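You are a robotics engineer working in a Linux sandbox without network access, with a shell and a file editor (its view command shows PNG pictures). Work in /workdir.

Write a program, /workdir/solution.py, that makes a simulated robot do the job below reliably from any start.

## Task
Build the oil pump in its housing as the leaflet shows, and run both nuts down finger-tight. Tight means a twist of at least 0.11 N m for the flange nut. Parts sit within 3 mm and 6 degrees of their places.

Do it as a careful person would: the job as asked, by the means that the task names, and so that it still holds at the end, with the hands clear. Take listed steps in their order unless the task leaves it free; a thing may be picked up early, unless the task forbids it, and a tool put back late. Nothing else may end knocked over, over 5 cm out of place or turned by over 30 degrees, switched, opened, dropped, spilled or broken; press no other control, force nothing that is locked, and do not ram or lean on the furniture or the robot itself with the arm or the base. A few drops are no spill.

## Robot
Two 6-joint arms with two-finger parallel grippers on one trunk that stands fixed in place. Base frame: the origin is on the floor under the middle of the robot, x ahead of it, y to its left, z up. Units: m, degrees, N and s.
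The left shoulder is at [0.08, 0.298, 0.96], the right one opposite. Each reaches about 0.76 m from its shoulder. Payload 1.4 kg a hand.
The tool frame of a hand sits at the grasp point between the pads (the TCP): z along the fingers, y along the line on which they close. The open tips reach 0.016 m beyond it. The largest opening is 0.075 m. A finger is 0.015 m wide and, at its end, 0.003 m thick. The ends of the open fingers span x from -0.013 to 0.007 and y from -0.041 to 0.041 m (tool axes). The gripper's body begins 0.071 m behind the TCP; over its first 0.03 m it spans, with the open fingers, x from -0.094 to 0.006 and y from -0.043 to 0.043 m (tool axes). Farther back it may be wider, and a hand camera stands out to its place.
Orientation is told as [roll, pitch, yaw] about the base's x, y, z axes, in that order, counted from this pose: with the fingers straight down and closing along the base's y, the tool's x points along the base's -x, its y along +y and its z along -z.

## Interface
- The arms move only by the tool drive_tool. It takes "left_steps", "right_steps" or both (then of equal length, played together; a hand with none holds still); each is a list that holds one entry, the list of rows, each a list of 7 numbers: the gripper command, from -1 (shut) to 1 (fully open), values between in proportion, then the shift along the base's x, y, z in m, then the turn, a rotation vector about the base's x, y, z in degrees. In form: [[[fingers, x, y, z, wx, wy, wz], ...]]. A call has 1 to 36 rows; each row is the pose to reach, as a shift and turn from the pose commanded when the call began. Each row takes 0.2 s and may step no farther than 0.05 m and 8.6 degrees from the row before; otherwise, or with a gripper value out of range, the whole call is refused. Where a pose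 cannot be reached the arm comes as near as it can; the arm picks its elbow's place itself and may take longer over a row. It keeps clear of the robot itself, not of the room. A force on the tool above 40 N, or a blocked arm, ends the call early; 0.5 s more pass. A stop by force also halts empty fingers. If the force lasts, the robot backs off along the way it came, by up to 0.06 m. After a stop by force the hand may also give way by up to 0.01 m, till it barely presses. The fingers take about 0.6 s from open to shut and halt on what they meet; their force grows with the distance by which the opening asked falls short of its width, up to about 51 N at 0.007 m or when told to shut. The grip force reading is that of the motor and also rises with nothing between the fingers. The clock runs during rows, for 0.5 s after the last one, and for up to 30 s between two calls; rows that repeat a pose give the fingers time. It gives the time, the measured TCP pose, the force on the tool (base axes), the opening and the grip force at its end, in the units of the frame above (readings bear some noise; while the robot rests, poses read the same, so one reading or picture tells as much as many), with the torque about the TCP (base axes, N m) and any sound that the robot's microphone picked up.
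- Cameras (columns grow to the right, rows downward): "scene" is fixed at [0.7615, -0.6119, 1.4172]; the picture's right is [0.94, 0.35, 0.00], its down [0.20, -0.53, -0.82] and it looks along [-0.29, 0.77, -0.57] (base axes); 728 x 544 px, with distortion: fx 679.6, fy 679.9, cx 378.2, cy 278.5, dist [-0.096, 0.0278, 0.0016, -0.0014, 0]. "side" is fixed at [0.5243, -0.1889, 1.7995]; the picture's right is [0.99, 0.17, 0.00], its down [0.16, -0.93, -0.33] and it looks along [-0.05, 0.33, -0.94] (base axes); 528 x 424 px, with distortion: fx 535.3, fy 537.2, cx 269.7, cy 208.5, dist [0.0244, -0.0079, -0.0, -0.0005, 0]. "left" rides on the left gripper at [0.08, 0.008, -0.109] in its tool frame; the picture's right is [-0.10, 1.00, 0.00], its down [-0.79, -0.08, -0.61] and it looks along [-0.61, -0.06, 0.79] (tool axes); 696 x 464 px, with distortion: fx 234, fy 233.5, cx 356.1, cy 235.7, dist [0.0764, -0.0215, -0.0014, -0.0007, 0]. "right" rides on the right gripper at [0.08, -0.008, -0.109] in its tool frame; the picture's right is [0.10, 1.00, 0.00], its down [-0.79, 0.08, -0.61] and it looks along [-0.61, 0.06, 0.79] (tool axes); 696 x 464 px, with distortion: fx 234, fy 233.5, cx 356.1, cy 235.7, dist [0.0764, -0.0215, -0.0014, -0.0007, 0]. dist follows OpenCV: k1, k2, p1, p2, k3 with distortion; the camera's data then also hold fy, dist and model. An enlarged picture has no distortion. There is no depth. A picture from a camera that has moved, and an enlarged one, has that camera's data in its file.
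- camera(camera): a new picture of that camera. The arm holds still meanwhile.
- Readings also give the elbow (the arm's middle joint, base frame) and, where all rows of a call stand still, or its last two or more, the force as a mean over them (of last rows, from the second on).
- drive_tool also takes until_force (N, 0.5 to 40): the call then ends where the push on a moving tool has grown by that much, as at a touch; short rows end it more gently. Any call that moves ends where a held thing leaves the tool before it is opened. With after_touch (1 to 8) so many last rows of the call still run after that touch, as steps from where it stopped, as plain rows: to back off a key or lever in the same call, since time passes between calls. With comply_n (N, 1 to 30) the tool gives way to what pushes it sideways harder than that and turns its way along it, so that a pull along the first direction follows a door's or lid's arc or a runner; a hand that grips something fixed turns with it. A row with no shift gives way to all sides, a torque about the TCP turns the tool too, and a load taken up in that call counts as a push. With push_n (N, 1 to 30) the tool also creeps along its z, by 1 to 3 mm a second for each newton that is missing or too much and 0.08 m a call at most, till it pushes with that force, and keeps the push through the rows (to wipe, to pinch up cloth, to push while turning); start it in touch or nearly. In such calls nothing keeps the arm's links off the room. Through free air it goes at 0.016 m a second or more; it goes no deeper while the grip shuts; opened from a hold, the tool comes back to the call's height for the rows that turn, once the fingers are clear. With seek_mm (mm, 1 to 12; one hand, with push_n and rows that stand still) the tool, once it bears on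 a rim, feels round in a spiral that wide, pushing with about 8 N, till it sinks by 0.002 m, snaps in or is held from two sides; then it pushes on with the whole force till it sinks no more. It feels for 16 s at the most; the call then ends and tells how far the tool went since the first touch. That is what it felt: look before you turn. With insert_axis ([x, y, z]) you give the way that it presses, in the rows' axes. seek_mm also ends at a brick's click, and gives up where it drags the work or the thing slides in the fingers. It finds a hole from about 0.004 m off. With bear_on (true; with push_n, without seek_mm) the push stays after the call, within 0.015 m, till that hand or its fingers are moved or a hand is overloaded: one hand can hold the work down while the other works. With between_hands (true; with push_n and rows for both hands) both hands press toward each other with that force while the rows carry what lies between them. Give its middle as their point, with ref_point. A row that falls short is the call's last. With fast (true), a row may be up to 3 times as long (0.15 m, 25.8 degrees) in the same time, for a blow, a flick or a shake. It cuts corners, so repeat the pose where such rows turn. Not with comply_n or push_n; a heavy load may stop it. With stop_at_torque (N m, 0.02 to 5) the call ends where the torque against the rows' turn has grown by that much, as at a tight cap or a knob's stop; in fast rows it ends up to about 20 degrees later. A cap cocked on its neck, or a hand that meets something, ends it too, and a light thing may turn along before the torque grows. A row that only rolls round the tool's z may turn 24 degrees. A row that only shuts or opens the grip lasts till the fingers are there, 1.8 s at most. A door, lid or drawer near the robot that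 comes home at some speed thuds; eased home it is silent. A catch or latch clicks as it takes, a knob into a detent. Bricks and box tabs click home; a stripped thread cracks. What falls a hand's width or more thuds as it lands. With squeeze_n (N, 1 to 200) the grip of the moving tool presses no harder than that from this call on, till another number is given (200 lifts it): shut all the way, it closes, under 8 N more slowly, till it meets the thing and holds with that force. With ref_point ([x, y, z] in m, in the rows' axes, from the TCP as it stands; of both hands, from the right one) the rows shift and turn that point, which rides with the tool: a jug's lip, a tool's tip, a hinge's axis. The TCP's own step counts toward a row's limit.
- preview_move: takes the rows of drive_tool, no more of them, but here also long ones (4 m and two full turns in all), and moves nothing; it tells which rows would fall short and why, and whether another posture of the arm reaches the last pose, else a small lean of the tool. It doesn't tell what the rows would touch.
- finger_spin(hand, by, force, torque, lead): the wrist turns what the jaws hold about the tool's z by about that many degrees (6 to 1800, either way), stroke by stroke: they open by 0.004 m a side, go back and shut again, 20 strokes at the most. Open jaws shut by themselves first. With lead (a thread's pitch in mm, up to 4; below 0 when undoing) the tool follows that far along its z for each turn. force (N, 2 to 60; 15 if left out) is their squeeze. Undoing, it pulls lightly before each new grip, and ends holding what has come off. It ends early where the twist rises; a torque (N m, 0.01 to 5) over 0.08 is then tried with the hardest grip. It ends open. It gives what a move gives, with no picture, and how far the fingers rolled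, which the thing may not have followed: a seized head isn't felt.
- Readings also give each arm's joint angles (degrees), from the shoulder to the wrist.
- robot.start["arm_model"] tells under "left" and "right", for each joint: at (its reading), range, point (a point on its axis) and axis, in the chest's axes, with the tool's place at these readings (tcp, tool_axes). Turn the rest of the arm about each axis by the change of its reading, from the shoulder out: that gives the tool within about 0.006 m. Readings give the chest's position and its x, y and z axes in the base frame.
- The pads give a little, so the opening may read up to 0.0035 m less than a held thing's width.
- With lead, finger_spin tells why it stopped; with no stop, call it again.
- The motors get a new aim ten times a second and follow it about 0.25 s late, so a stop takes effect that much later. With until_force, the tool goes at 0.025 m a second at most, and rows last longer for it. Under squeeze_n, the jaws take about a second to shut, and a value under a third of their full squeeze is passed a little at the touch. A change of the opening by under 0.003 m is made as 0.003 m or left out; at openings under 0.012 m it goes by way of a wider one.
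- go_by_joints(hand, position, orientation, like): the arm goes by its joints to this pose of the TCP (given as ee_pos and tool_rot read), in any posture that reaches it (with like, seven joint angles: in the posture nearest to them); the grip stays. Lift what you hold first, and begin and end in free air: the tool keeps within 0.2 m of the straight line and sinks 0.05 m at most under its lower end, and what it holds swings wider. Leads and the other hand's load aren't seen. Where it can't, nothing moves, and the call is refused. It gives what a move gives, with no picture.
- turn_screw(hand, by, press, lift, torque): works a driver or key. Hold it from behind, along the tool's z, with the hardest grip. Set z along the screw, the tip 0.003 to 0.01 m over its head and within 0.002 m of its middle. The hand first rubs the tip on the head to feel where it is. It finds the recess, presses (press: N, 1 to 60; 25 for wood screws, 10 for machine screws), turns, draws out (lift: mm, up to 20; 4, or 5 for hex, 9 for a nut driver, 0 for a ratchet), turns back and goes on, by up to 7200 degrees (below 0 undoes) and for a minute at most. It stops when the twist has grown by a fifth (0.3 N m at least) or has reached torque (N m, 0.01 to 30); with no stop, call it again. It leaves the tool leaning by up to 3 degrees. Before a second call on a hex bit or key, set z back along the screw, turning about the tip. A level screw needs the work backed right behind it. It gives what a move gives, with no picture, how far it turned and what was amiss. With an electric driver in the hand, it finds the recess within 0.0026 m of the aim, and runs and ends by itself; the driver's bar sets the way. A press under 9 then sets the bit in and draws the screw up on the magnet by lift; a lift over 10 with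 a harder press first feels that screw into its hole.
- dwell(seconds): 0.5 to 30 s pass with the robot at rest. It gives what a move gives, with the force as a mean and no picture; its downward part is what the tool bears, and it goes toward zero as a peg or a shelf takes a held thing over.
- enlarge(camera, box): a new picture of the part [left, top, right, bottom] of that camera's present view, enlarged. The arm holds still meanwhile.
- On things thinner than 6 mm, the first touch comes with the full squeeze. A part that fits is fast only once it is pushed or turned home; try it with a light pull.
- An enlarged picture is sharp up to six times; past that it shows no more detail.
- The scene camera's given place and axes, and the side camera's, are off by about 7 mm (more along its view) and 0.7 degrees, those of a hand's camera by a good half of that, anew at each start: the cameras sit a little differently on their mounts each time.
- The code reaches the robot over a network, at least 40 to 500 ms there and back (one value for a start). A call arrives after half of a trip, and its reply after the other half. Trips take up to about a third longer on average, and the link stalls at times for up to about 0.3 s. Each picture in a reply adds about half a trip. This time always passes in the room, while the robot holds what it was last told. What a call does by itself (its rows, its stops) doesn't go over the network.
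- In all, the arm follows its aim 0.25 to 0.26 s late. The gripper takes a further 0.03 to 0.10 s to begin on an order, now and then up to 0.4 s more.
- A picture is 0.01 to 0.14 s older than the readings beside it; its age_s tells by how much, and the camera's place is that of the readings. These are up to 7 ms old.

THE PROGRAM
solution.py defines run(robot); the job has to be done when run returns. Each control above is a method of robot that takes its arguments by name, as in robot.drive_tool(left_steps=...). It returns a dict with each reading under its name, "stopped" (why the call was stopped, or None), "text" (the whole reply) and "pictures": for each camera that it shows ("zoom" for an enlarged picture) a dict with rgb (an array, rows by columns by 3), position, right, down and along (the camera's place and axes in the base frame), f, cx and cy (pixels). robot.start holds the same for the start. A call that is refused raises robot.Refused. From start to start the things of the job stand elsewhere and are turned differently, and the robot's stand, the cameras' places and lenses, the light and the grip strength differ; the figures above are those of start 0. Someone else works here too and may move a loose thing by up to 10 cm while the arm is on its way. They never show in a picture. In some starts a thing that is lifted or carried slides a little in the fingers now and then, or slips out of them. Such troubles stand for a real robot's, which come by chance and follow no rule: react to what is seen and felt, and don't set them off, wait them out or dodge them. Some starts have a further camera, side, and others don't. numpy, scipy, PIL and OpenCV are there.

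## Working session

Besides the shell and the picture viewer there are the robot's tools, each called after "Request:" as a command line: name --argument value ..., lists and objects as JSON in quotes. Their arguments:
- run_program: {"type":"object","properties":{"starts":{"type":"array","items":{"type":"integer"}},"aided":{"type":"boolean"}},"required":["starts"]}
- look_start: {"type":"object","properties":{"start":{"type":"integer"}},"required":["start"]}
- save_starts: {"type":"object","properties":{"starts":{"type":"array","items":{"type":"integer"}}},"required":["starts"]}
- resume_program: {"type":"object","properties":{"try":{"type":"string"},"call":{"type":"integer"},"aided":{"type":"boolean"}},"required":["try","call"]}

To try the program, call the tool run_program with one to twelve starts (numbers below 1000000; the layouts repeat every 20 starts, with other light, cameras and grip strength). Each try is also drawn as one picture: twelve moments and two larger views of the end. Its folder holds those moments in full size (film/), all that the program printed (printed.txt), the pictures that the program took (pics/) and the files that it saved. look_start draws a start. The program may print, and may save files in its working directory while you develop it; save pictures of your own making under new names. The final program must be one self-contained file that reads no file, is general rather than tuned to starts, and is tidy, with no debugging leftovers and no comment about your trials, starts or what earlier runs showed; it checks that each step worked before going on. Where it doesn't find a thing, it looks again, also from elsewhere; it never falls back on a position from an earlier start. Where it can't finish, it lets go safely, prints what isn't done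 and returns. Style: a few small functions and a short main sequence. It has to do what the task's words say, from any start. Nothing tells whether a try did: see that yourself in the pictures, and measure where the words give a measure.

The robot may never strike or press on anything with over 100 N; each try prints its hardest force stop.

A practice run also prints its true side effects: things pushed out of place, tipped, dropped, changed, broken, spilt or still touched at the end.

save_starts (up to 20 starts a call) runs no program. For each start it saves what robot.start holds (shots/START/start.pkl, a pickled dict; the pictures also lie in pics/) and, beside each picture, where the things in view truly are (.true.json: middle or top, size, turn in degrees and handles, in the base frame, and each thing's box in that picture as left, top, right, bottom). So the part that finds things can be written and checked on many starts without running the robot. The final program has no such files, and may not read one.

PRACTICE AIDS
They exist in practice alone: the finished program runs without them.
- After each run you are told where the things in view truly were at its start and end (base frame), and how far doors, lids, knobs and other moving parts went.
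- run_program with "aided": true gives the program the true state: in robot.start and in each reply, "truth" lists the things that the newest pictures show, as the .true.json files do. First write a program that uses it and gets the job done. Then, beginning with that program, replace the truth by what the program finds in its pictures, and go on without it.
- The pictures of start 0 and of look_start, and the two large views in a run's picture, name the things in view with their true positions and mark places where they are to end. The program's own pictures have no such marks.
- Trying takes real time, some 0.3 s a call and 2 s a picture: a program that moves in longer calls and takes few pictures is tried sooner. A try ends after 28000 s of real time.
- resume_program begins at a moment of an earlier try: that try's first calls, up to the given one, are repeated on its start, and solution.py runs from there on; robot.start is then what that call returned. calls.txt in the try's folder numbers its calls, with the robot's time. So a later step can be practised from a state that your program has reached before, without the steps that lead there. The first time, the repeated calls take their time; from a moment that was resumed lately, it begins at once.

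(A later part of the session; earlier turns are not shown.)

```bash
cd /workdir; ls; ls src dev; wc -l src/*.py; cat src/a_geometry.py src/b_parts.py
```

```text
dev
pics
runs
shots
solution.py
src
start0
view
dev:
__pycache__
ba.py
ba2.py
ba3.py
ba4.py
ba5.py
build.py
core.py
exp.py
fr.py
fr2.py
harness.py
jig_ba.pkl
jig_ba2.pkl
k0.py
ke.py
ke2.py
kin.py
kin_obs.pkl
m0.py
mounts.py
ortho.py
reg.pkl
sheet.py
t1.py
t2.py
t3.py
t4.py
t5.py
util.py
v0.py
v1.py
v2.py

src:
a_geometry.py
b_parts.py
c_vision.py
d_arm.py
e_bench.py
g_motion.py
h_plan.py
i_handle.py
j_nuts.py
  227 src/a_geometry.py
   68 src/b_parts.py
  145 src/c_vision.py
  289 src/d_arm.py
   72 src/e_bench.py
   84 src/g_motion.py
   48 src/h_plan.py
   61 src/i_handle.py
   18 src/j_nuts.py
 1012 total
"""Builds the oil pump: outer rotor, inner rotor, plunger, spring, cover, then both nuts.

Everything is measured against the pump's jig by fitting edge models to pictures. The same
sightings calibrate the soft arms, which are then nudged through their friction to each place.
Lengths are in metres and angles in radians; only the shape tables are in millimetres.
"""
import itertools
from dataclasses import dataclass

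import cv2
import numpy as np
from scipy.spatial import ConvexHull, cKDTree
from scipy.spatial.transform import Rotation

MM, DEG = 0.001, np.pi / 180
X, Y, Z = 0, 1, 2
SAME = np.eye(4)
inv, norm = np.linalg.inv, np.linalg.norm


class Trouble(Exception):
    """A step did not work out."""


# ---------------------------------------------------------------- geometry

def shift(x=0.0, y=0.0, z=0.0):
    pose = np.eye(4)
    pose[:3, 3] = x, y, z
    return pose


def turn(axis, angle):
    """Rotation about a coordinate axis as a pose; an array of angles gives an array of poses."""
    pose = np.tile(SAME, np.shape(angle) + (1, 1))
    i, j = (axis + 1) % 3, (axis + 2) % 3
    pose[..., i, i] = pose[..., j, j] = np.cos(angle)
    pose[..., j, i], pose[..., i, j] = np.sin(angle), -np.sin(angle)
    return pose


def raised(pose, height):
    return shift(z=height) @ pose


def twist(step):
    """The pose for a shift and a rotation vector."""
    pose = shift(*step[:3])
    pose[:3, :3] = Rotation.from_rotvec(step[3:]).as_matrix()
    return pose


def untwist(pose):
    return np.r_[pose[:3, 3], Rotation.from_matrix(pose[:3, :3]).as_rotvec()]


def gap(start, end):
    """Shift and rotation vector from one pose to another, in base axes."""
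    return np.r_[end[:3, 3] - start[:3, 3], untwist(end @ inv(start))[3:]]


def adjoint(pose):
    """Carries small twists from the pose's own frame into its parent's."""
    axes = pose[:3, :3]
    return np.block([[axes, np.cross(pose[:3, 3], axes.T).T], [np.zeros((3, 3)), axes]])


def spread(across, up, tilt, yaw):
    """Covariance of a pose, from standard deviations in millimetres and degrees."""
    return np.diag(np.square([across * MM, across * MM, up * MM, tilt * DEG, tilt * DEG, yaw * DEG]))


def moved(pose, points):
    return points @ np.swapaxes(pose[..., :3, :3], -1, -2) + pose[..., None, :3, 3]


def unit(vectors):
    return vectors / (norm(vectors, axis=-1, keepdims=True) + 1e-12)


def wrapped(angle, period=2 * np.pi):
    return (angle + period / 2) % period - period / 2


def heading(vector):
    return np.arctan2(vector[1], vector[0])


# ---------------------------------------------------------------- shapes (millimetres)

def ring(radius, x=0.0, y=0.0, corners=60, phase=0.0):
    angles = np.arange(corners) * 2 * np.pi / corners + phase * DEG
    return np.c_[x + radius * np.cos(angles), y + radius * np.sin(angles)]


def rectangle(half_x, half_y):
    return np.array([[1.0, -1], [1, 1], [-1, 1], [-1, -1]]) * [half_x, half_y]


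def belt(*circles):
    """The outline of a belt laid anticlockwise round circles given as (radius, x, y)."""
    circles = np.array(circles, float)
    steps = np.roll(circles, -1, 0) - circles
    leave = heading(steps.T[1:]) - np.arccos(-steps[:, 0] / norm(steps[:, 1:], axis=1))
    arcs = [a + np.linspace(0, (b - a) % (2 * np.pi), 14) for a, b in zip(np.roll(leave, 1), leave)]
    return np.vstack([c[1:] + c[0] * np.c_[np.cos(arc), np.sin(arc)] for c, arc in zip(circles, arcs)])


def carved(centres, radius, limit):
    """What is left of a disc of radius `limit` when circles are cut out of its rim."""
    rays = ring(1, corners=240)
    along = rays @ centres.T
    chord = along ** 2 - (centres ** 2).sum(1) + radius ** 2
    hits = np.where((chord > 0) & (along > 0), along - np.sqrt(abs(chord)), limit)
    return rays * np.minimum(hits.min(1), limit)[:, None]


def walk(outline, count):
    """Evenly spaced points on an outline, with their tangents."""
    steps = np.roll(outline, -1, 0) - outline
    marks = np.r_[0, np.cumsum(norm(steps, axis=1))]
    at = (np.arange(count) + 0.5) * marks[-1] / count
    i = np.searchsorted(marks, at) - 1
    return outline[i] + unit(steps)[i] * (at - marks[i])[:, None], unit(steps)[i]


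def layers(outline, *heights):
    return np.vstack([np.c_[outline, np.full(len(outline), z)] for z in heights])


def perimeter(outline):
    return norm(np.roll(outline, -1, 0) - outline, axis=1).sum()


class Body:
    """A solid of upright prisms (outline, bottom, top, flags, samples round the outline).

    Flags: t, b and s if its top rim, bottom rim and sides show as edges; h for a hole;
    m for a mere marking.
    """
    CELL = 0.5

    def __init__(self, *prisms):
        self.prisms = prisms
        rims, skin = [], []
        for outline, bottom, top, flags, count in prisms:
            points, tangents = walk(outline, count)
            for flag, z, facing in ('t', top, 1), ('b', bottom, -1):
                if flag in flags:
                    facing *= not set('hm') & set(flags)
                    rims.append(np.c_[layers(points, z) * MM, layers(tangents, 0), np.full(count, facing)])
            if 'm' not in flags:
                heights = np.linspace(bottom, top, int((top - bottom) / 4) + 2)
                skin.append(layers(walk(outline, int(perimeter(outline) / 3))[0], *heights))
        self.rims, self.skin = np.vstack(rims), np.vstack(skin) * MM
        self.low, self.high = self.skin.min(0) / MM - 2, self.skin.max(0) / MM + 2
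        self.solid = np.zeros(((self.high - self.low) / self.CELL).astype(int)[::-1] + 2, bool)
        for outline, bottom, top, flags, _ in prisms:
            mask = np.zeros(self.solid.shape[1:], np.uint8)
            cv2.fillPoly(mask, [np.round((outline - self.low[:2]) / self.CELL * 16).astype(np.int32)], 1, shift=4)
            a, b = (round((z - self.low[Z]) / self.CELL) for z in (bottom, top))
            if 'h' in flags:
                self.solid[a:b + 1] &= mask == 0
            elif 'm' not in flags:
                self.solid[a:b] |= cv2.erode(mask, np.ones((3, 3))) > 0

    def edges(self, eye):
        """Points and tangents on the rims that face the eye and on the sides' silhouettes."""
        points, tangents, facing = self.rims[:, :3], self.rims[:, 3:6], self.rims[:, 6]
        sight = eye - points
        shown = (facing == 0) | (sight[:, Z] * facing > 0) | (np.cross(sight, tangents)[:, Z] > 0)
        points, tangents = [points[shown]], [tangents[shown]]
        for outline, bottom, top, flags, count in self.prisms:
            if 's' in flags:
                steps, sight = np.roll(outline, -1, 0) - outline, eye[:2] / MM - outline
                front = sight[:, X] * steps[:, Y] > sight[:, Y] * steps[:, X]
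                count = max(2, int((top - bottom) * count / perimeter(outline)))
                heights = bottom + (top - bottom) * (np.arange(count) + 0.5) / count
                points.append(layers(outline[front != np.roll(front, 1)], *heights) * MM)
                tangents.append(np.tile([0, 0, 1.0], (len(points[-1]), 1)))
        return np.vstack(points), np.vstack(tangents)

    def hides(self, points, eye):
        points, eye = points / MM, eye / MM
        rays = unit(eye - points) + 1e-9
        a, b = (self.low - points) / rays, (self.high - points) / rays
        enter = np.maximum(np.minimum(a, b).max(1), 1.0)
        leave = np.minimum(np.maximum(a, b).min(1), norm(eye - points, axis=1))
        hit = leave > enter
        along = enter[hit, None] + (leave - enter)[hit, None] * np.linspace(0, 1, 50) ** 1.3
        cell = ((points[hit, None] + along[..., None] * rays[hit, None] - self.low) / self.CELL + 0.5).astype(int)
        hit[hit] = self.solid[cell[..., Z], cell[..., Y], cell[..., X]].any(1)
        return hit


class Block:
    """A convex solid, given by its corners."""

    def __init__(self, corners):
        self.faces = ConvexHull(np.array(corners) * MM).equations

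    def hides(self, points, eye):
        outside = points @ self.faces[:, :3].T + self.faces[:, 3]
        rate = (eye - points) @ self.faces[:, :3].T + 1e-12
        crossing = -outside / rate
        return np.where(rate < 0, crossing, 0).max(1) < np.where(rate > 0, crossing, 1).min(1)


class Wire:
    """Bare straight edges, given as (from, to, samples)."""

    def __init__(self, *lines):
        self.points = np.vstack([np.linspace(a, b, 2 * n + 1)[1::2] for a, b, n in lines]) * MM
        self.tangents = np.vstack([np.tile(unit(np.subtract(b, a)), (n, 1)) for a, b, n in lines])

    def edges(self, eye):
        return self.points, self.tangents

    def hides(self, points, eye):
        return np.zeros(len(points), bool)


def placed(pose, things):
    """Things are lists of (shape, pose); this moves them all."""
    return [(shape, pose @ at) for shape, at in things]


# ---------------------------------------------------------------- the pump

BENCH_HEIGHT = 0.74
PLATE, DECK, FLOOR, STUD_TOP = 8.0, 44.5, 24.5, 65.5
STUDS, BORE, SHAFT = ((47, 17), (-47, -17)), (-40, 20), (3.5, 0)
CASING = belt((35, 0, 0), (12, *STUDS[0]), (35, 0, 0), (14, *BORE), (12, *STUDS[1]))
ROLLING = ring(21, corners=720) + ring(3.5, corners=720)[np.arange(720) * 5 % 720]

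JIG = Body(
    (rectangle(84.75, 57.45), 0, PLATE, 't', 110), (CASING, PLATE, DECK, 'ts', 130),
    (rectangle(10, 10) + (8, -39), 14, 34, '', 4),
    (ring(26.25), FLOOR, DECK - 1.28, 'htb', 50), (ring(27.35), DECK - 1, DECK, 'ht', 60),
    (ring(7.2, *BORE), 10, DECK - 1.28, 'ht', 20), (ring(8.28, *BORE), DECK - 1, DECK, 'ht', 24),
    (ring(6.15, *SHAFT), 15, FLOOR - 0.6, 'ht', 16), (ring(6.7, *SHAFT), FLOOR - 1, FLOOR, 'ht', 16),
    *[(ring(3.9, *at), DECK, STUD_TOP - 1, 's', 14) for at in STUDS],
    *[(ring(3.0, *at), 0, STUD_TOP, 'mt', 12) for at in STUDS],
    *[(ring(7.92, *at), PLATE, 9.5, 't', 16) for at in rectangle(75, 48)],
    *[(ring(5.8, *at, 6, 30), PLATE, 14, '', 12) for at in rectangle(75, 48)])
HOLDER = Body((rectangle(25, 25), 0, 15, 'tbs', 80), (ring(6.5), 5, 15, 'ht', 20))
OUTER_ROTOR = Body(
    (ring(26), 0.8, 19.3, 'tbs', 70), (ring(25.5), 19.3, 19.8, 't', 70),
    (carved(ring(21.15, corners=5, phase=36), 8.2, 20.4), 0, 19.8, 'htb', 110))
INNER_ROTOR = Body(
    (carved(ROLLING, 8.4, 20), 7.8, 27.6, 'tbs', 80), (ring(6), 27.6, 57.4, 'ts', 24),
    (ring(5.45, corners=6), 57.4, 67.8, 'ts', 24), (ring(6), 1.6, 7.8, 'bs', 24))
PLUNGER = Body(
    (ring(6.95), 0.8, 7.5, 'tbs', 40), (ring(6.95), 12.5, 19.25, 'tbs', 40), (ring(6.2), 0, 20.1, 't', 40))
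SPRING = Body((ring(6.25), 0.7, 21.3, 'tbs', 40))
COVER = Body(
    (CASING, 0, 7.05, 'tbs', 130), (ring(10.5, *BORE), 7.05, 11.6, 'tbs', 24),
    (ring(12.95, *SHAFT), 7.05, 23.5, 'tbs', 36), (ring(12.45, *SHAFT), 7.05, 24, 't', 36),
    (ring(6.6, *SHAFT), 0, 24, 'ht', 24), *[(ring(4.67, *at), 0, 7.05, 'ht', 18) for at in STUDS])
NUT = Body(
    (ring(8.6), 0, 0.87, 'tb', 40), (ring(7.53, corners=6, phase=30), 2.5, 11, 'ts', 48),
    (ring(3.8), 0, 11, 'ht', 24))


@dataclass(eq=False)
class Part:
    """A loose part. Sizes are in millimetres; heights are those of its underside above the bench."""
    name: str
    body: Body
    colour: str
    seat: tuple  # where it belongs on the jig
    period: int  # degrees after which it looks the same again; 0 if round
    gates: tuple  # heights at which it enters something
    release: float  # height at which it is let go
    width: float  # between the pads
    tips: float  # of the fingertips above its underside
    axis: tuple = (0, 0)  # of what the pads take hold of
    pose: np.ndarray = None
    done: bool = False

    @property
    def things(self):
        return [(self.body, SAME)]


def pump_parts():
    """The parts in the leaflet's order."""
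    return [Part('outer rotor', OUTER_ROTOR, 'dark', (0, 0, FLOOR), 72, (DECK,), 37.5, 52, 9),
            Part('inner rotor', INNER_ROTOR, 'steel', (*SHAFT, 16.7), 90, (36.5,), 18.5, 12, 38),
            Part('plunger', PLUNGER, 'yellow', (*BORE, 10), 0, (DECK,), 37.5, 13.9, 9.5),
            Part('spring', SPRING, 'blue', (*BORE, 30), 0, (DECK,), 36.5, 13, 10.5),
            Part('cover', COVER, 'steel', (0, 0, DECK), 360, (84.5, STUD_TOP), 46, 25.9, 12.5, SHAFT),
            *[Part('nut', NUT, 'yellow', (*stud, 51.55), 60, (STUD_TOP,), 64, 13, 3.2) for stud in STUDS]]
```

```bash
cd /workdir; cat src/c_vision.py src/d_arm.py
```

```text
# ---------------------------------------------------------------- pictures

class View:
    """A picture with its lens and the best known pose of its camera."""

    def __init__(self, picture):
        self.rgb = picture['rgb']
        self.size = np.array(self.rgb.shape[1::-1])
        self.focal = np.array([picture['f'], picture.get('fy', picture['f'])])
        self.centre = np.array([picture['cx'], picture['cy']])
        self.dist = picture.get('dist')
        u, _, v = np.linalg.svd(np.array([picture['right'], picture['down'], picture['along']]).T)
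        self.pose = shift(*picture['position'])
        self.pose[:3, :3] = u @ v
        self.cache = {}

    def lens(self, points):
        """Pixels of points given in the camera's frame."""
        depth = np.maximum(points[..., Z], MM)
        x, y = points[..., X] / depth, points[..., Y] / depth
        if self.dist is not None:
            k1, k2, p1, p2, _ = self.dist
            r2 = np.minimum(x * x + y * y, 3.3)
            gain = 1 + k1 * r2 + k2 * r2 * r2 + 2 * (p1 * np.clip(y, -2, 2) + p2 * np.clip(x, -2, 2))
            x, y = x * gain + p2 * r2, y * gain + p1 * r2
        return np.stack([x, y], -1) * self.focal + self.centre

    def project(self, points):
        return self.lens(moved(inv(self.pose), points))

    def frames(self, pixels):
        return ((pixels > 3) & (pixels < self.size - 4)).all(-1)

    def shows(self, points, blockers):
        shown = self.frames(self.project(points))
        for shape, pose in blockers:
            back = inv(pose)
            shown[shown] = ~shape.hides(moved(back, points[shown]), (back @ self.pose)[:3, 3])
        return shown

    def pixels_per_metre(self, pose):
        return self.focal[0] / max((inv(self.pose) @ pose)[Z, 3], 0.03)

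    def outline(self, things, blockers):
        """The visible edge points of things, with their pixels and their normals in the picture."""
        points, ahead = [], []
        for shape, pose in things:
            at, tangents = shape.edges((inv(pose) @ self.pose)[:3, 3])
            points.append(moved(pose, at))
            ahead.append(moved(pose, at + tangents * 0.1 * MM))
        points, ahead = np.vstack(points), np.vstack(ahead)
        shown = self.shows(points, [*things, *blockers])
        pixels = self.project(points[shown])
        return points[shown], pixels, unit(self.project(ahead[shown]) - pixels)[:, ::-1] * [1, -1]

    def edges_across(self, pixels, normals, reach):
        """Offsets and weights of the picture's edges along each normal."""
        blur = 0.8 if reach < 8 else 1.3
        if blur not in self.cache:
            self.cache[blur] = cv2.GaussianBlur(self.rgb.astype(np.float32), (0, 0), blur)
        steps, profile = np.arange(-reach - 2, reach + 3), 0
        for aside in -1.5, 0, 1.5:
            at = (pixels + aside * normals[:, ::-1] * [1, -1])[:, None] + steps[:, None] * normals[:, None]
            profile += cv2.remap(self.cache[blur], at.astype(np.float32), None, cv2.INTER_LINEAR,
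                                 borderMode=cv2.BORDER_REPLICATE) / 3
        slope = norm(profile[:, 2:] - profile[:, :-2], axis=-1)
        a, b, c = slope[:, :-2], slope[:, 1:-1], slope[:, 2:]
        peak = (b > a) & (b >= c) & (b > 5)
        offsets = steps[2:-2] + np.where(peak, 0.5 * (a - c) / np.minimum(a - 2 * b + c, -1e-6), 0)
        return offsets, peak * b * b / (b * b + 15 ** 2)

    def edge_maps(self, scale):
        """Edge strength in eight directions, in a picture shrunk by `scale`."""
        if scale not in self.cache:
            small = cv2.resize(self.rgb, None, fx=1 / scale, fy=1 / scale, interpolation=cv2.INTER_AREA)
            small = cv2.GaussianBlur(small.astype(np.float32), (0, 0), 0.8)
            dx, dy = cv2.Sobel(small, -1, 1, 0) / 8, cv2.Sobel(small, -1, 0, 1) / 8
            xx, yy, xy = (dx * dx).sum(-1), (dy * dy).sum(-1), (dx * dy).sum(-1)
            self.cache[scale] = np.array([
                cv2.GaussianBlur(((xx - yy) * c + 2 * xy * s) / (xx + yy + 60), (0, 0), 0.8)
                for c, s in ring(1, corners=8)], np.float32)
        return self.cache[scale]

    def slide(self, things, blockers, reach):
        """Slides the outline over the picture: (score, shift square to the view) of its best place."""
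        _, pixels, normals = self.outline(things, blockers)
        if len(pixels) < 12:
            return 0.0, np.zeros(3)
        density = self.pixels_per_metre(things[0][1])
        scale = int(np.clip(np.ptp(pixels, axis=0).max() / 50, 1, 6))
        half = int(min(reach * density, 300) / scale) + 1
        maps = np.pad(self.edge_maps(scale), ((0, 0), (half, half + 2), (half, half + 2)))
        cells = np.round((pixels + 0.5) / scale - 0.5).astype(int)
        ways = np.round(heading(normals.T) * 8 / np.pi).astype(int) % 8
        score = sum(maps[w, y:y + 2 * half + 1, x:x + 2 * half + 1] for (x, y), w in zip(cells, ways))
        best = np.array(np.unravel_index(score.argmax(), score.shape)[::-1]) - half
        return score.max() / (len(pixels) + 10), self.pose[:3, :2] @ best * scale / density


@dataclass
class Fit:
    pose: np.ndarray
    cov: np.ndarray
    shares: list

    @property
    def quality(self):
        """The share of the model's visible edges that the pictures confirm."""
        return float(np.mean(self.shares)) if self.shares else 0.0


def fit_edges(views, things, pose, cov, blockers=(), reaches=(14, 8, 5, 3, 3), prior=None):
    """Refines the pose of things until their edges lie on those in the views.

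    `cov` tells how far it may be from the prior pose, in base axes about its own origin.
    """
    prior, stiffness = pose if prior is None else prior, inv(cov)
    for reach in reaches:
        found = []
        for view in views:
            points, pixels, normals = view.outline(placed(pose, things), blockers)
            if len(points) >= 12:
                found.append((view, moved(inv(pose), points), pixels, normals,
                              *view.edges_across(pixels, normals, reach)))
        for width in reach * np.array([0.6, 0.4, 0.25]):
            seen, pull, shares = np.eye(6), stiffness @ gap(pose, prior), []
            for view, points, pixels, normals, offsets, weights in found:
                points = moved(pose, points)
                now = view.project(points)
                rate = ((view.project(points + 1e-5 * np.eye(3)[:, None]) - now) * normals).sum(-1).T / 1e-5
                rate = np.c_[rate, np.cross(points - pose[:3, 3], rate)]
                miss = offsets - ((now - pixels) * normals).sum(1)[:, None]
                weight = weights / (1 + (miss / width) ** 2) ** 2
                best = np.arange(len(points)), weight.argmax(1)
                miss, weight = miss[best], weight[best]
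                seen += (rate.T * weight) @ rate / (2 * width) ** 2
                pull += rate.T @ (weight * miss) / (2 * width) ** 2
                close = np.clip(0.2 * MM * view.pixels_per_metre(pose), 1.0, 2.0)
                shares.append(np.mean(((abs(offsets - ((now - pixels) * normals).sum(1)[:, None]) < close)
                                       & (weights > 0)).any(1)))
            step = np.linalg.solve(seen + stiffness, pull)
            pose = shift(*pose[:3, 3]) @ twist(step) @ shift(*-pose[:3, 3]) @ pose
    return Fit(pose, inv(seen), shares)


# ---------------------------------------------------------------- the arms

DOWN = turn(Y, np.pi)
JOINT_AXES = (Z, Y, Y, Y, X, Z)
LINKS = np.array([(0.02, 0, 0), (0, 0, 0.264), (0.245, 0, 0.06), (0, 0, -0.074), (0, 0, 0), (-0.044, 0, -0.1663)])
MASSES = np.array([0, 1.47, 0.98, 0.47, 0.4, 0.7])
MASS_CENTRES = np.array([(0, 0, 0), (0, 0, 0.13), (0.12, 0, 0.054), (0, 0, -0.05), (0, 0, -0.04), (0, 0, -0.08)])
JOINT_RANGE = np.array([[-140, -80, -56, -170, -80, -112], [140, 110, 78, -6, 80, 112]]) * DEG
FRICTION = np.array([0.55, 1.65, 1.0, 0.95, 0.85, 0.72]) * DEG
PLAY = np.array([0.18, 0, 0, 0.045, 0.1, 0.07]) * DEG
OPEN = 75 * MM
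FINGER = np.array([(16, 5.4, -3, 3.2), (-12, 6.6, -29, 7.3), (-56, 8.5, -70, 23)])  # z, front, back, thickness


def chain(joints):
    """The frames of the six joints and of the tool, in the arm's own base frame."""
    pose, frames = SAME, []
    for i, axis in enumerate(JOINT_AXES):
        frames.append(pose @ turn(axis, joints[..., i]))
        pose = frames[-1] @ shift(*LINKS[i])
    return np.array(frames + [pose @ DOWN])


def solve_joints(pose):
    """The joint angles for one or many tool poses; out of reach, the elbow comes out straight."""
    flange = pose @ DOWN
    wrist = (flange @ shift(*-LINKS[5]))[..., :3, 3]
    swing = np.arctan2(wrist[..., Y], wrist[..., X])
    rest = turn(Z, -swing) @ flange
    pitch = np.arctan2(rest[..., 0, 2], rest[..., 2, 2])
    out = np.hypot(wrist[..., X], wrist[..., Y]) - LINKS[0, X] - LINKS[3, Z] * np.sin(pitch)
    up = wrist[..., Z] - LINKS[3, Z] * np.cos(pitch)
    a, b = norm(LINKS[1]), norm(LINKS[2])
    bend = np.arccos(np.clip((out ** 2 + up ** 2 - a * a - b * b) / (2 * a * b), -1, 1))
    shoulder = np.arctan2(out, up) - np.arctan2(b * np.sin(bend), a + b * np.cos(bend))
    elbow = bend - np.arctan2(LINKS[2, X], LINKS[2, Z])
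    return np.stack([swing, shoulder, elbow, pitch - shoulder - elbow, -np.arcsin(np.clip(rest[..., 1, 2], -1, 1)),
                     np.arctan2(rest[..., 1, 0], rest[..., 1, 1])], -1)


def joint_room(joints):
    """How far the joints are inside their working range."""
    return np.minimum(joints - JOINT_RANGE[0], JOINT_RANGE[1] - joints).min(-1)


def gravity_load(joints):
    frames = chain(joints)
    centres = [moved(frame, centre[None])[..., 0, :] for frame, centre in zip(frames, MASS_CENTRES)]
    levers = [sum(MASSES[k] * (centres[k] - frames[j][..., :3, 3]) for k in range(j, 6)) for j in range(6)]
    return np.stack([(np.cross(lever, [0, 0, -9.81]) * frame[..., :3, axis]).sum(-1)
                     for lever, frame, axis in zip(levers, frames, JOINT_AXES)], -1)


def box(xs, ys, zs):
    return np.array(list(itertools.product(xs, ys, zs)), float)


def hand_corners(width):
    """The convex pieces of a hand in its tool frame: four of the fingers, rail, motor and camera."""
    half = width / MM / 2
    pieces = [np.array([(x, side * y, z) for z, front, back, thick in FINGER[i:i + 2]
                        for y in (half, half + thick) for x in (front, back)])
              for i in (0, 1) for side in (1, -1)]
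    return pieces + [box((-94, 8), (-52, 52), (-85, -56)), box((-76, -12), (-32, 32), (-270, -85)),
                     box((72, 104), (-25, 25), (-136, -104))]


def hand_blocks(width):
    """The pieces of a hand, a little enlarged, as things that block a view."""
    return [(Block(c + 0.5 * np.sign(c - c.mean(0))), SAME) for c in hand_corners(width)]


def hand_skin(width):
    """Points all over a hand, densest at the fingertips."""
    skin = []
    for corners, counts in zip(hand_corners(width), 2 * [(9, 2, 5)] + 2 * [(6, 2, 6)] + [(7, 7, 2), (3, 3, 7), (4, 4, 4)]):
        shares = box(*(np.linspace(0, 1, n) for n in counts))[:, None]
        skin.append(np.where(box((0, 1), (0, 1), (0, 1)), shares, 1 - shares).prod(-1) @ corners)
    return np.vstack(skin) * MM


def finger_edges(width):
    """The edges of the fingers that their own hand's camera sees against the bench."""
    corners = np.array([(8.1, 19.1, -44.3), (6.7, 7.3, -12.3), (5.6, 3.85, 11.7), (5.4, 3.2, 15.7), (5.4, 0.3, 15.7),
                        (-2.9, 0.2, 15.7), (-14.1, 0.06, 3.7), (-23.4, 0.54, -6.3), (-38.2, 1.64, -22.3)])
    fingers = [(corners + (0, width / MM / 2, 0)) * (1, side, 1) for side in (1, -1)]
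    return Wire(*[line for f in fingers for line in zip(f, f[1:], (20, 14, 3, 4, 5, 10, 7, 10))])


def pose_path(start, end, step):
    """Poses on the straight way between two poses, about `step` apart, without the first."""
    way = gap(start, end)
    count = int(max(norm(way[:3]), 0.2 * norm(way[3:])) / step) + 1
    return np.array([shift(*start[:3, 3]) @ twist(way * t) @ shift(*-start[:3, 3]) @ start
                     for t in np.linspace(0, 1, count + 1)[1:]])


class Calibration:
    """Where a hand and its camera truly are, fitted to all the camera's sightings of the jig.

    Six unknowns each for the camera's mount, the arm's base, the joints' offsets, their sag under
    load and their play. A state is the joints' angles and the part of their play that is taken up.
    """
    DOUBT = np.r_[[0.004] * 3, [0.007] * 3, [0.01] * 3, [0.015] * 3, [0.035] * 6,
                  1e-6, 0.004, 0.004, 0.02, 0.02, 1e-6, [0.4] * 6]
    SLACK = 0.06 * DEG

    def __init__(self, base, mount):
        self.told = base, mount
        self.errors, self.expected = np.zeros((5, 6)), np.zeros((5, 6))
        self.prior = np.diag(self.DOUBT ** -2.0)
        self.cov = inv(self.prior)
        self.sightings, self.rest = [], np.zeros(6)

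    @property
    def mount(self):
        return twist(self.errors[0]) @ self.told[1]

    @property
    def base(self):
        return self.told[0] @ twist(self.errors[1])

    def fitted_joints(self, state):
        joints = state[0] + self.errors[2]
        return joints + self.errors[3] * gravity_load(joints) + self.errors[4] * state[1]

    def nearby(self, angles):
        """What the fit left unexplained at the last sighting still holds near that posture."""
        last = self.sightings[-1][0][0] if self.sightings else 0
        return self.rest * np.exp(-norm(angles - last, axis=-1, keepdims=True) / (30 * DEG))

    def frames(self, state):
        return self.base @ chain(self.fitted_joints(state) + self.nearby(state[0]))

    def angles_for(self, pose):
        joints = solve_joints(inv(self.base) @ pose)
        angles = joints - self.errors[3] * gravity_load(joints - self.errors[3] * gravity_load(joints)) - self.errors[2]
        return angles - self.nearby(angles)

    def camera_and_rates(self, state):
        """The fitted camera pose, and its twist for each unknown."""
        joints = self.fitted_joints(state)
        frames = chain(joints)
        back = inv(frames[6] @ self.mount)
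        by_joint = np.stack([adjoint(back @ frame)[:, 3 + axis] for frame, axis in zip(frames, JOINT_AXES)], 1)
        factors = 1, gravity_load(joints), state[1]
        return self.base @ inv(back), np.hstack([adjoint(inv(self.mount)), adjoint(back), *[by_joint * f for f in factors]])

    def camera_cov(self, state):
        rates = self.camera_and_rates(state)[1]
        return rates @ self.cov @ rates.T + rates[:, 12:18] @ rates[:, 12:18].T * self.SLACK ** 2

    def set_mount(self, fingers):
        self.errors[0] = self.expected[0] = untwist(inv(fingers.pose))
        self.prior[:6, :6] += inv(fingers.cov + spread(0.3, 0.3, 0.1, 0.1))

    def add(self, state, camera, cov):
        self.sightings = [s for s in self.sightings if norm(s[0][0] - state[0]) > 8 * DEG] + [(state, camera, cov)]
        for _ in range(3):
            stiffness, pull = self.prior.copy(), self.prior @ (self.expected - self.errors).ravel()
            for state, camera, cov in self.sightings:
                fitted, rates = self.camera_and_rates(state)
                slack = rates[:, 12:18] * self.SLACK
                weight, miss = inv(cov + slack @ slack.T), untwist(inv(fitted) @ camera)
                stiffness += rates.T @ weight @ rates
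                pull += rates.T @ weight @ miss
            self.cov = inv(stiffness)
            self.errors += (self.cov @ pull).reshape(5, 6)
        self.rest = self.SLACK * slack.T @ weight @ (miss - rates @ self.cov @ pull)


class Arm:
    """One arm. Its joints stick until the command leads them by their friction, so every move adds that lead."""

    def __init__(self, robot, side):
        self.robot, self.side, self.sign = robot, side, 1 if side == 'left' else -1
        self.shoulder = shift(0.06, 0.3 * self.sign, 0.96)
        self.lead = np.array([-FRICTION, FRICTION])
        self.way, self.opening, self.command = np.zeros(6), OPEN, None
        self.angles = self.motors = self.aim = self.read_motors(robot.start)
        self.read(robot.start)
        self.lens = View(robot.start['pictures'][side])
        self.model = Calibration(self.shoulder, inv(self.nominal(self.motors)) @ self.lens.pose)

    def nominal(self, angles):
        return self.shoulder @ chain(angles)[6]

    def read_motors(self, reply):
        """The joint readings, sharpened by the finer reading of the tool's position."""
        signs = [-self.sign, 1, 1, 1, self.sign, self.sign]
        motors = (np.delete(reply[f'{self.side}_joint angles'], 2) - [0, 0, 90, 90, 90, 0]) * signs * DEG
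        places = self.nominal(motors + 1e-5 * np.eye(7, 6))[:, :3, 3]
        rates = (places[:6] - places[6]) / 1e-5
        return motors + rates @ np.linalg.solve(rates.T @ rates + 0.01 * np.eye(3), reply[f'{self.side}_ee_pos'] - places[6])

    def read(self, reply):
        self.reply, self.motors = reply, self.read_motors(reply)
        self.angles = np.clip(self.angles, self.motors - PLAY, self.motors + PLAY)
        self.width = reply[f'{self.side}_gripper_width']

    @property
    def state(self):
        return self.angles, self.motors - self.angles

    @property
    def tool(self):
        return self.model.frames(self.state)[6]

    @property
    def camera(self):
        return self.tool @ self.model.mount

    def take_over(self):
        """Makes the commanded pose known, by commanding the pose that the arm is in."""
        self.aim, self.command = self.motors, self.nominal(self.motors)
        angles = Rotation.from_matrix((self.command @ DOWN)[:3, :3]).as_euler('xyz', degrees=True)
        self.read(self.robot.go_by_joints(hand=self.side, position=self.command[:3, 3].tolist(),
                                          orientation=angles.tolist(), like=self.reply[f'{self.side}_joint angles']))

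    def send(self, aims, **options):
        """Plays joint aims as rows; tells why it was stopped, if it was."""
        if self.command is None:
            self.take_over()
        rows = [self.aim]
        for aim in aims:
            step = gap(self.nominal(rows[-1]), self.nominal(aim))
            rows += list(np.linspace(rows[-1], aim, int(max(norm(step[:3]) / 0.047, norm(step[3:]) / (8.2 * DEG))) + 2)[1:])
        for chunk in np.array_split(rows[1:], (len(rows) + 34) // 36):
            steps = [[2 * self.opening / OPEN - 1, *(gap(self.command, pose) / [1, 1, 1, DEG, DEG, DEG]).tolist()]
                     for pose in self.nominal(chunk)]
            self.aim, self.command = chunk[-1], self.nominal(chunk[-1])
            self.read(self.robot.drive_tool(**{f'{self.side}_steps': [steps]}, **options))
            if self.reply['stopped']:
                self.aim, self.command = self.motors, None
                return self.reply['stopped']
        return None

    def leads(self, way):
        return self.lead.mean(0) + way * (self.lead[1] - self.lead[0]) / 2

    def resting(self, angles):
        """An aim that moves nothing but keeps the play taken up."""
        return angles + self.leads(self.way * [0.6, 0, 0, 0.3, 0.45, 0.4])

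    def follow(self, path, free=True):
        """Leads the joints along a path of angles. A free move also teaches the friction."""
        steps = np.diff([self.angles, *path], axis=0)
        ways = np.clip(steps / (0.02 * DEG), -1, 1)
        self.way = np.where(abs(ways[-1]) == 1, ways[-1], self.way)
        aims = path + self.leads(ways) + np.clip(steps, -0.5 * DEG, 0.5 * DEG) * [0.4, -0.15, -0.15, 0.1, 0.4, 0.25]
        stopped = self.send([*aims, aims[-1], aims[-1], self.resting(path[-1])])
        if free and not stopped:
            learnt = 0.5 * np.clip(path[-1] - self.angles, -0.4 * DEG, 0.4 * DEG)
            self.lead += learnt * [ways[-1] == -1, ways[-1] == 1]
            self.lead = np.clip(self.lead, [-1.8 * FRICTION, 0.1 * FRICTION], [-0.1 * FRICTION, 1.8 * FRICTION])
        return stopped

    def glide(self, pose, step=4 * MM, free=True):
        """Moves the tool straight to a pose."""
        path = self.model.angles_for(pose_path(self.tool, pose, step))
        return self.follow(path + self.angles - self.model.angles_for(self.tool), free)

    def nudge(self, goal, point, tolerance, free=True):
        """One small step of a frame in the hand toward a goal, by as few joints as pay off."""
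        frames = self.model.frames(self.state)
        here = frames[6] @ point
        axes = frames[range(6), :3, JOINT_AXES]
        rates = np.c_[np.cross(axes, here[:3, 3] - frames[:6, :3, 3]), axes].T / tolerance[:, None]
        miss, scatter = gap(here, goal) / tolerance, np.array([0.06, 0.15, 0.2, 0.1, 0.06, 0.08]) * DEG
        options = []
        for used in box((0, 1), (0, 1), (0, 1))[np.indices((8, 8)).reshape(2, -1).T[1:]].reshape(-1, 6):
            step = np.linalg.lstsq(rates * used, miss, rcond=None)[0]
            options.append((30 * np.sum((miss - rates @ step) ** 4) + norm(rates * used * scatter) ** 2, step))
        self.follow(np.array([self.angles + min(options, key=lambda o: o[0])[1]]), free)

    def settle(self, goal, point=SAME, across=0.7, up=0.8, tilt=0.8, tries=12):
        """Nudges until a frame in the hand is within tolerance (mm, degrees) of a goal."""
        tolerance = np.sqrt(np.diag(spread(across, up, tilt, tilt)))
        for _ in range(tries):
            if abs(gap(self.tool @ point, goal) / tolerance).max() < 1:
                return True
            self.nudge(goal, point, tolerance)
        return False

    def set_jaws(self, opening, **options):
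        self.opening = float(np.clip(opening, 0, OPEN))
        self.send([self.resting(self.angles)] * 3, **options)
```

```bash
cd /workdir; cat src/e_bench.py src/g_motion.py src/h_plan.py
```

```text
# ---------------------------------------------------------------- the bench

class Bench:
    """The robot's arms and all that is known of the things before them."""

    def __init__(self, robot):
        self.robot = robot
        self.arms = [Arm(robot, side) for side in ('left', 'right')]
        self.parts = pump_parts()
        self.jig, self.fixtures, self.loads = None, [], {}

    def other(self, arm):
        return self.arms[arm is self.arms[0]]

    def things(self, without=None):
        return self.fixtures + [(p.body, p.pose) for p in self.parts if p.pose is not None and p is not without]

    def landmarks(self):
        """What the cameras take their bearings on, in the jig's frame."""
        return [(JIG, SAME)] + [(p.body, inv(self.jig) @ p.pose) for p in self.parts if p.done and p.body is COVER]

    def hands(self, viewer=None):
        return [block for arm in self.arms
                for block in placed(arm.tool, hand_blocks(arm.width)[:-1 if arm is viewer else None])]

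    def obstacles(self, without=None):
        """Points on all known things, on the leaflet behind the jig and over the neighbouring workplace."""
        leaflet = box(np.arange(-0.2, 0.2, 0.01), [0.195], np.arange(0, 0.27, 0.01))
        leaflet[:, Y] += 0.3 * leaflet[:, Z]
        neighbour = box(np.arange(0.345, 0.6, 0.01), np.arange(-0.1, 0.2, 0.01), [0.01, 0.02, 0.03, 0.045])
        return cKDTree(np.vstack([moved(pose, body.skin) for body, pose in self.things(without)]
                                 + [moved(self.jig, np.vstack([leaflet, neighbour]))]))

    def clearance(self, obstacles, poses, skin):
        """How near a hand comes to anything in each pose; parts far from the fingers count as nearer."""
        points, margin = moved(poses, skin), 0.04 * np.maximum(norm(skin, axis=1) - 0.04, 0)
        near = obstacles.query(points, distance_upper_bound=0.03)[0] - margin
        return np.minimum(near, 3 * (points[..., Z] - self.jig[Z, 3] - 2 * margin)).min(-1)

    def zoom(self, camera, lens, pose, points):
        """An enlarged picture of some points, from a camera at a known pose."""
        pixels = lens.lens(moved(inv(pose), points))
        half = np.clip(np.ptp(pixels, axis=0) / 2 + 6, lens.size / 14, lens.size / 2)
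        centre = np.clip((pixels.min(0) + pixels.max(0)) / 2, half, lens.size - half)
        corners = np.r_[centre - half, centre + half].astype(int).tolist()
        view = View(self.robot.enlarge(camera=camera, box=corners)['pictures']['zoom'])
        view.pose = pose
        return view

    def hand_view(self, arm, points=None):
        if points is not None:
            return self.zoom(arm.side, arm.lens, arm.camera, points)
        view = View(self.robot.camera(camera=arm.side)['pictures'][arm.side])
        view.pose = arm.camera
        return view

    def take_bearing(self, arm, view):
        """Corrects a hand camera's view, and that arm's calibration, by where the jig shows in it."""
        blockers = self.hands(arm) + [t for t in self.things() if t[0] not in dict(self.landmarks())]
        at_jig = adjoint(shift(*-self.jig[:3, 3]) @ view.pose)
        cov = 4 * at_jig @ arm.model.camera_cov(arm.state) @ at_jig.T
        reach = np.clip(3 * np.sqrt(np.trace(cov[:3, :3])), 0.01, 0.08)
        start = shift(*view.slide(placed(self.jig, self.landmarks()), blockers, reach)[1]) @ self.jig
        fit = fit_edges([view], self.landmarks(), start, cov, blockers, (10, 6, 4, 3, 2), self.jig)
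        note('bearing', arm.side, fit.quality, gap(self.jig, fit.pose))  # DEV
        if fit.quality < 0.5:
            return False
        view.pose = self.jig @ inv(fit.pose) @ view.pose
        arm.model.add(arm.state, view.pose, inv(at_jig) @ fit.cov @ inv(at_jig).T)
        return True


# ---------------------------------------------------------------- getting about

def hand_pose(point, yaw, tilt):
    """The tool at a point, its camera side turned away from `yaw` and its fingers leaning toward it."""
    return shift(*point) @ turn(Z, yaw) @ turn(Y, -tilt) @ DOWN


def joint_path(arm, start, end):
    way = gap(arm.nominal(start), arm.nominal(end))
    t = np.linspace(0, 1, int(max(norm(way[:3]) / 0.025, abs(end - start).max() / (5 * DEG))) + 4)[1:, None]
    return start + (end - start) * t * t * (3 - 2 * t)


def within_range(angles):
    return np.clip(angles, JOINT_RANGE[0] - 3 * DEG, JOINT_RANGE[1] + 2 * DEG)


def travel(bench, arm, goal):
    """Moves the hand up, across and down to a pose, as high as it takes to clear everything."""
    part, hold = bench.loads.get(arm, (None, None))
    skin = np.vstack([hand_skin(OPEN)[::2]] + ([moved(hold, part.body.skin[::2])] if part else []))
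    start, obstacles = arm.tool, bench.obstacles(part)
    for level in np.arange(0.05, 0.3, 0.015) + bench.jig[Z, 3]:
        lifted, above = (raised(pose, max(level - pose[Z, 3], 0)) for pose in (start, goal))
        across = joint_path(arm, *within_range(arm.model.angles_for(np.array([lifted, above]))))
        if bench.clearance(obstacles, arm.model.frames((across, 0))[6], skin).min() > 18 * MM:
            break
    up, down = (within_range(arm.model.angles_for(pose_path(a, b, 9 * MM))) if abs(a - b).max() > MM else []
                for a, b in ((start, lifted), (above, goal)))
    stopped = arm.follow(np.array([*up, *across, *down]))
    note('travel', arm.side, level, gap(arm.tool, goal))  # DEV
    if stopped:
        raise Trouble(f'the {arm.side} arm was stopped: {stopped}')


def home_pose(arm):
    return hand_pose((0.28, 0.48 * arm.sign, 0.99), 20 * DEG * arm.sign, 8 * DEG)


def viewpoint(arm, target, yaw, dive, distance):
    """The tool pose from which the hand's camera sees a point clear of its own fingers."""
    eye = hand_pose(target, yaw, dive) @ shift(z=-distance)
    return hand_pose(eye[:3, 3], yaw, dive - 20 * DEG) @ shift(*-arm.model.mount[:3, 3])


def face(bench, arm, target, aside, dive, distance):
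    """Brings a hand's camera to bear on a point, more from the side if the arm is too short."""
    yaw = heading(target - arm.shoulder[:3, 3]) + aside * DEG * arm.sign
    for extra in range(0, 44, 4):
        pose = viewpoint(arm, target, yaw, min(dive + extra, 64) * DEG, distance + extra * 3 * MM)
        if joint_room(arm.model.angles_for(pose)) > 5 * DEG:
            break
    travel(bench, arm, pose)


def find_fingers(bench, arm):
    """Finds how the camera sits on a hand, from where it sees the fingers."""
    things = [(finger_edges(arm.width), SAME)]
    view = bench.zoom(arm.side, arm.lens, arm.model.mount, box((0, 0.015), (-0.065, 0.065), (-0.04, 0.03)))
    starts = [shift(*view.pose[:3, Z] * depth * MM) for depth in (-8, 0, 8)]
    starts = [shift(*view.slide(placed(start, things), (), 18 * MM)[1]) @ start for start in starts]
    fit = max((fit_edges([view], things, start, spread(4, 4, 0.3, 0.3), prior=SAME) for start in starts),
              key=lambda f: f.quality)
    note('fingers', fit.quality, untwist(fit.pose))  # DEV
    if fit.quality > 0.6:
        arm.model.set_mount(fit)
    return fit.quality > 0.6


def calibrate(bench, arm):
    """Looks at the jig from several sides; returns the pictures."""
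    views, mounted = [], False
    for sight in (0, 50, 0.4), (50, 35, 0.3), (0, 25, 0.28), (-50, 35, 0.3), (15, 62, 0.34):
        face(bench, arm, raised(bench.jig, 0.03)[:3, 3], *sight)
        mounted = mounted or find_fingers(bench, arm)
        view = bench.hand_view(arm)
        if bench.take_bearing(arm, view):
            views.append((view, bench.hands(arm)))
    travel(bench, arm, home_pose(arm))
    if len(views) < 3 or not mounted:
        raise Trouble(f'the {arm.side} camera could not be calibrated')
    return views


# ---------------------------------------------------------------- choosing grips

SPINS = np.arange(0, 360, 6)
TILTS = np.array([12, 18, 24, 30, 36, 42, 48, 54, 60, 66])
JAW_GAP = 12 * MM


def grips_on(part):
    """All tool poses on a part, by spin about its axis and by tilt of the fingers."""
    leaning = turn(Y, -TILTS * DEG) @ DOWN @ shift(-1 * MM, 0, -11 * MM)
    tips = moved(leaning, box(FINGER[0, 1:3], [0], FINGER[0, :1]) * MM)
    leaning[:, Z, 3] -= tips[..., Z].min(1)
    return shift(*np.r_[part.axis, part.tips] * MM) @ turn(Z, SPINS * DEG)[:, None] @ leaning


def grip_costs(bench, arm, part, pose, obstacles, fine):
    """How awkward each grip is with the part at a pose; `fine` work wants a well bent elbow."""
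    tools = pose @ grips_on(part)
    angles = arm.model.angles_for(tools)
    room = np.minimum(joint_room(angles), joint_room(arm.model.angles_for(raised(tools, 0.035))))
    usable = room > 0
    clear = np.zeros(room.shape)
    clear[usable] = bench.clearance(obstacles, tools[usable], hand_skin(part.width * MM + JAW_GAP))
    cost = (3 * np.exp(-room / (6 * DEG)) + (1 + 3 * fine) * np.exp((JOINT_RANGE[0, 2] - angles[..., 2]) / (25 * DEG))
            + (angles[..., 5] / (70 * DEG)) ** 2 + ((TILTS - 22) / 25) ** 2 + 30 * np.exp(-clear / (2.5 * MM)))
    return np.where(usable & (clear > 2.5 * MM), cost, np.inf)


def seat_pose(bench, part, height=None):
    x, y, z = part.seat
    return bench.jig @ shift(x * MM, y * MM, (z if height is None else height) * MM)


def plan_direct(bench, part):
    obstacles, options = bench.obstacles(part), []
    for arm in bench.arms:
        take = grip_costs(bench, arm, part, part.pose, obstacles, False)
        if part.body is NUT:
            take[SPINS % 60 != 30] = np.inf
        put = grip_costs(bench, arm, part, seat_pose(bench, part, part.release + 6), obstacles, True)
        for yaw in SPINS[SPINS % (part.period if part.period > 60 else 6) == 0]:
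            cost = take + np.roll(put, -yaw // 6, axis=0)
            options.append((cost.min(), arm, np.unravel_index(cost.argmin(), cost.shape), yaw))
    cost, arm, index, yaw = min(options, key=lambda o: o[0])
    note('plan', part.name, cost, arm.side, SPINS[index[0]], TILTS[index[1]], yaw)  # DEV
    return cost, arm, grips_on(part)[index], yaw * DEG
```

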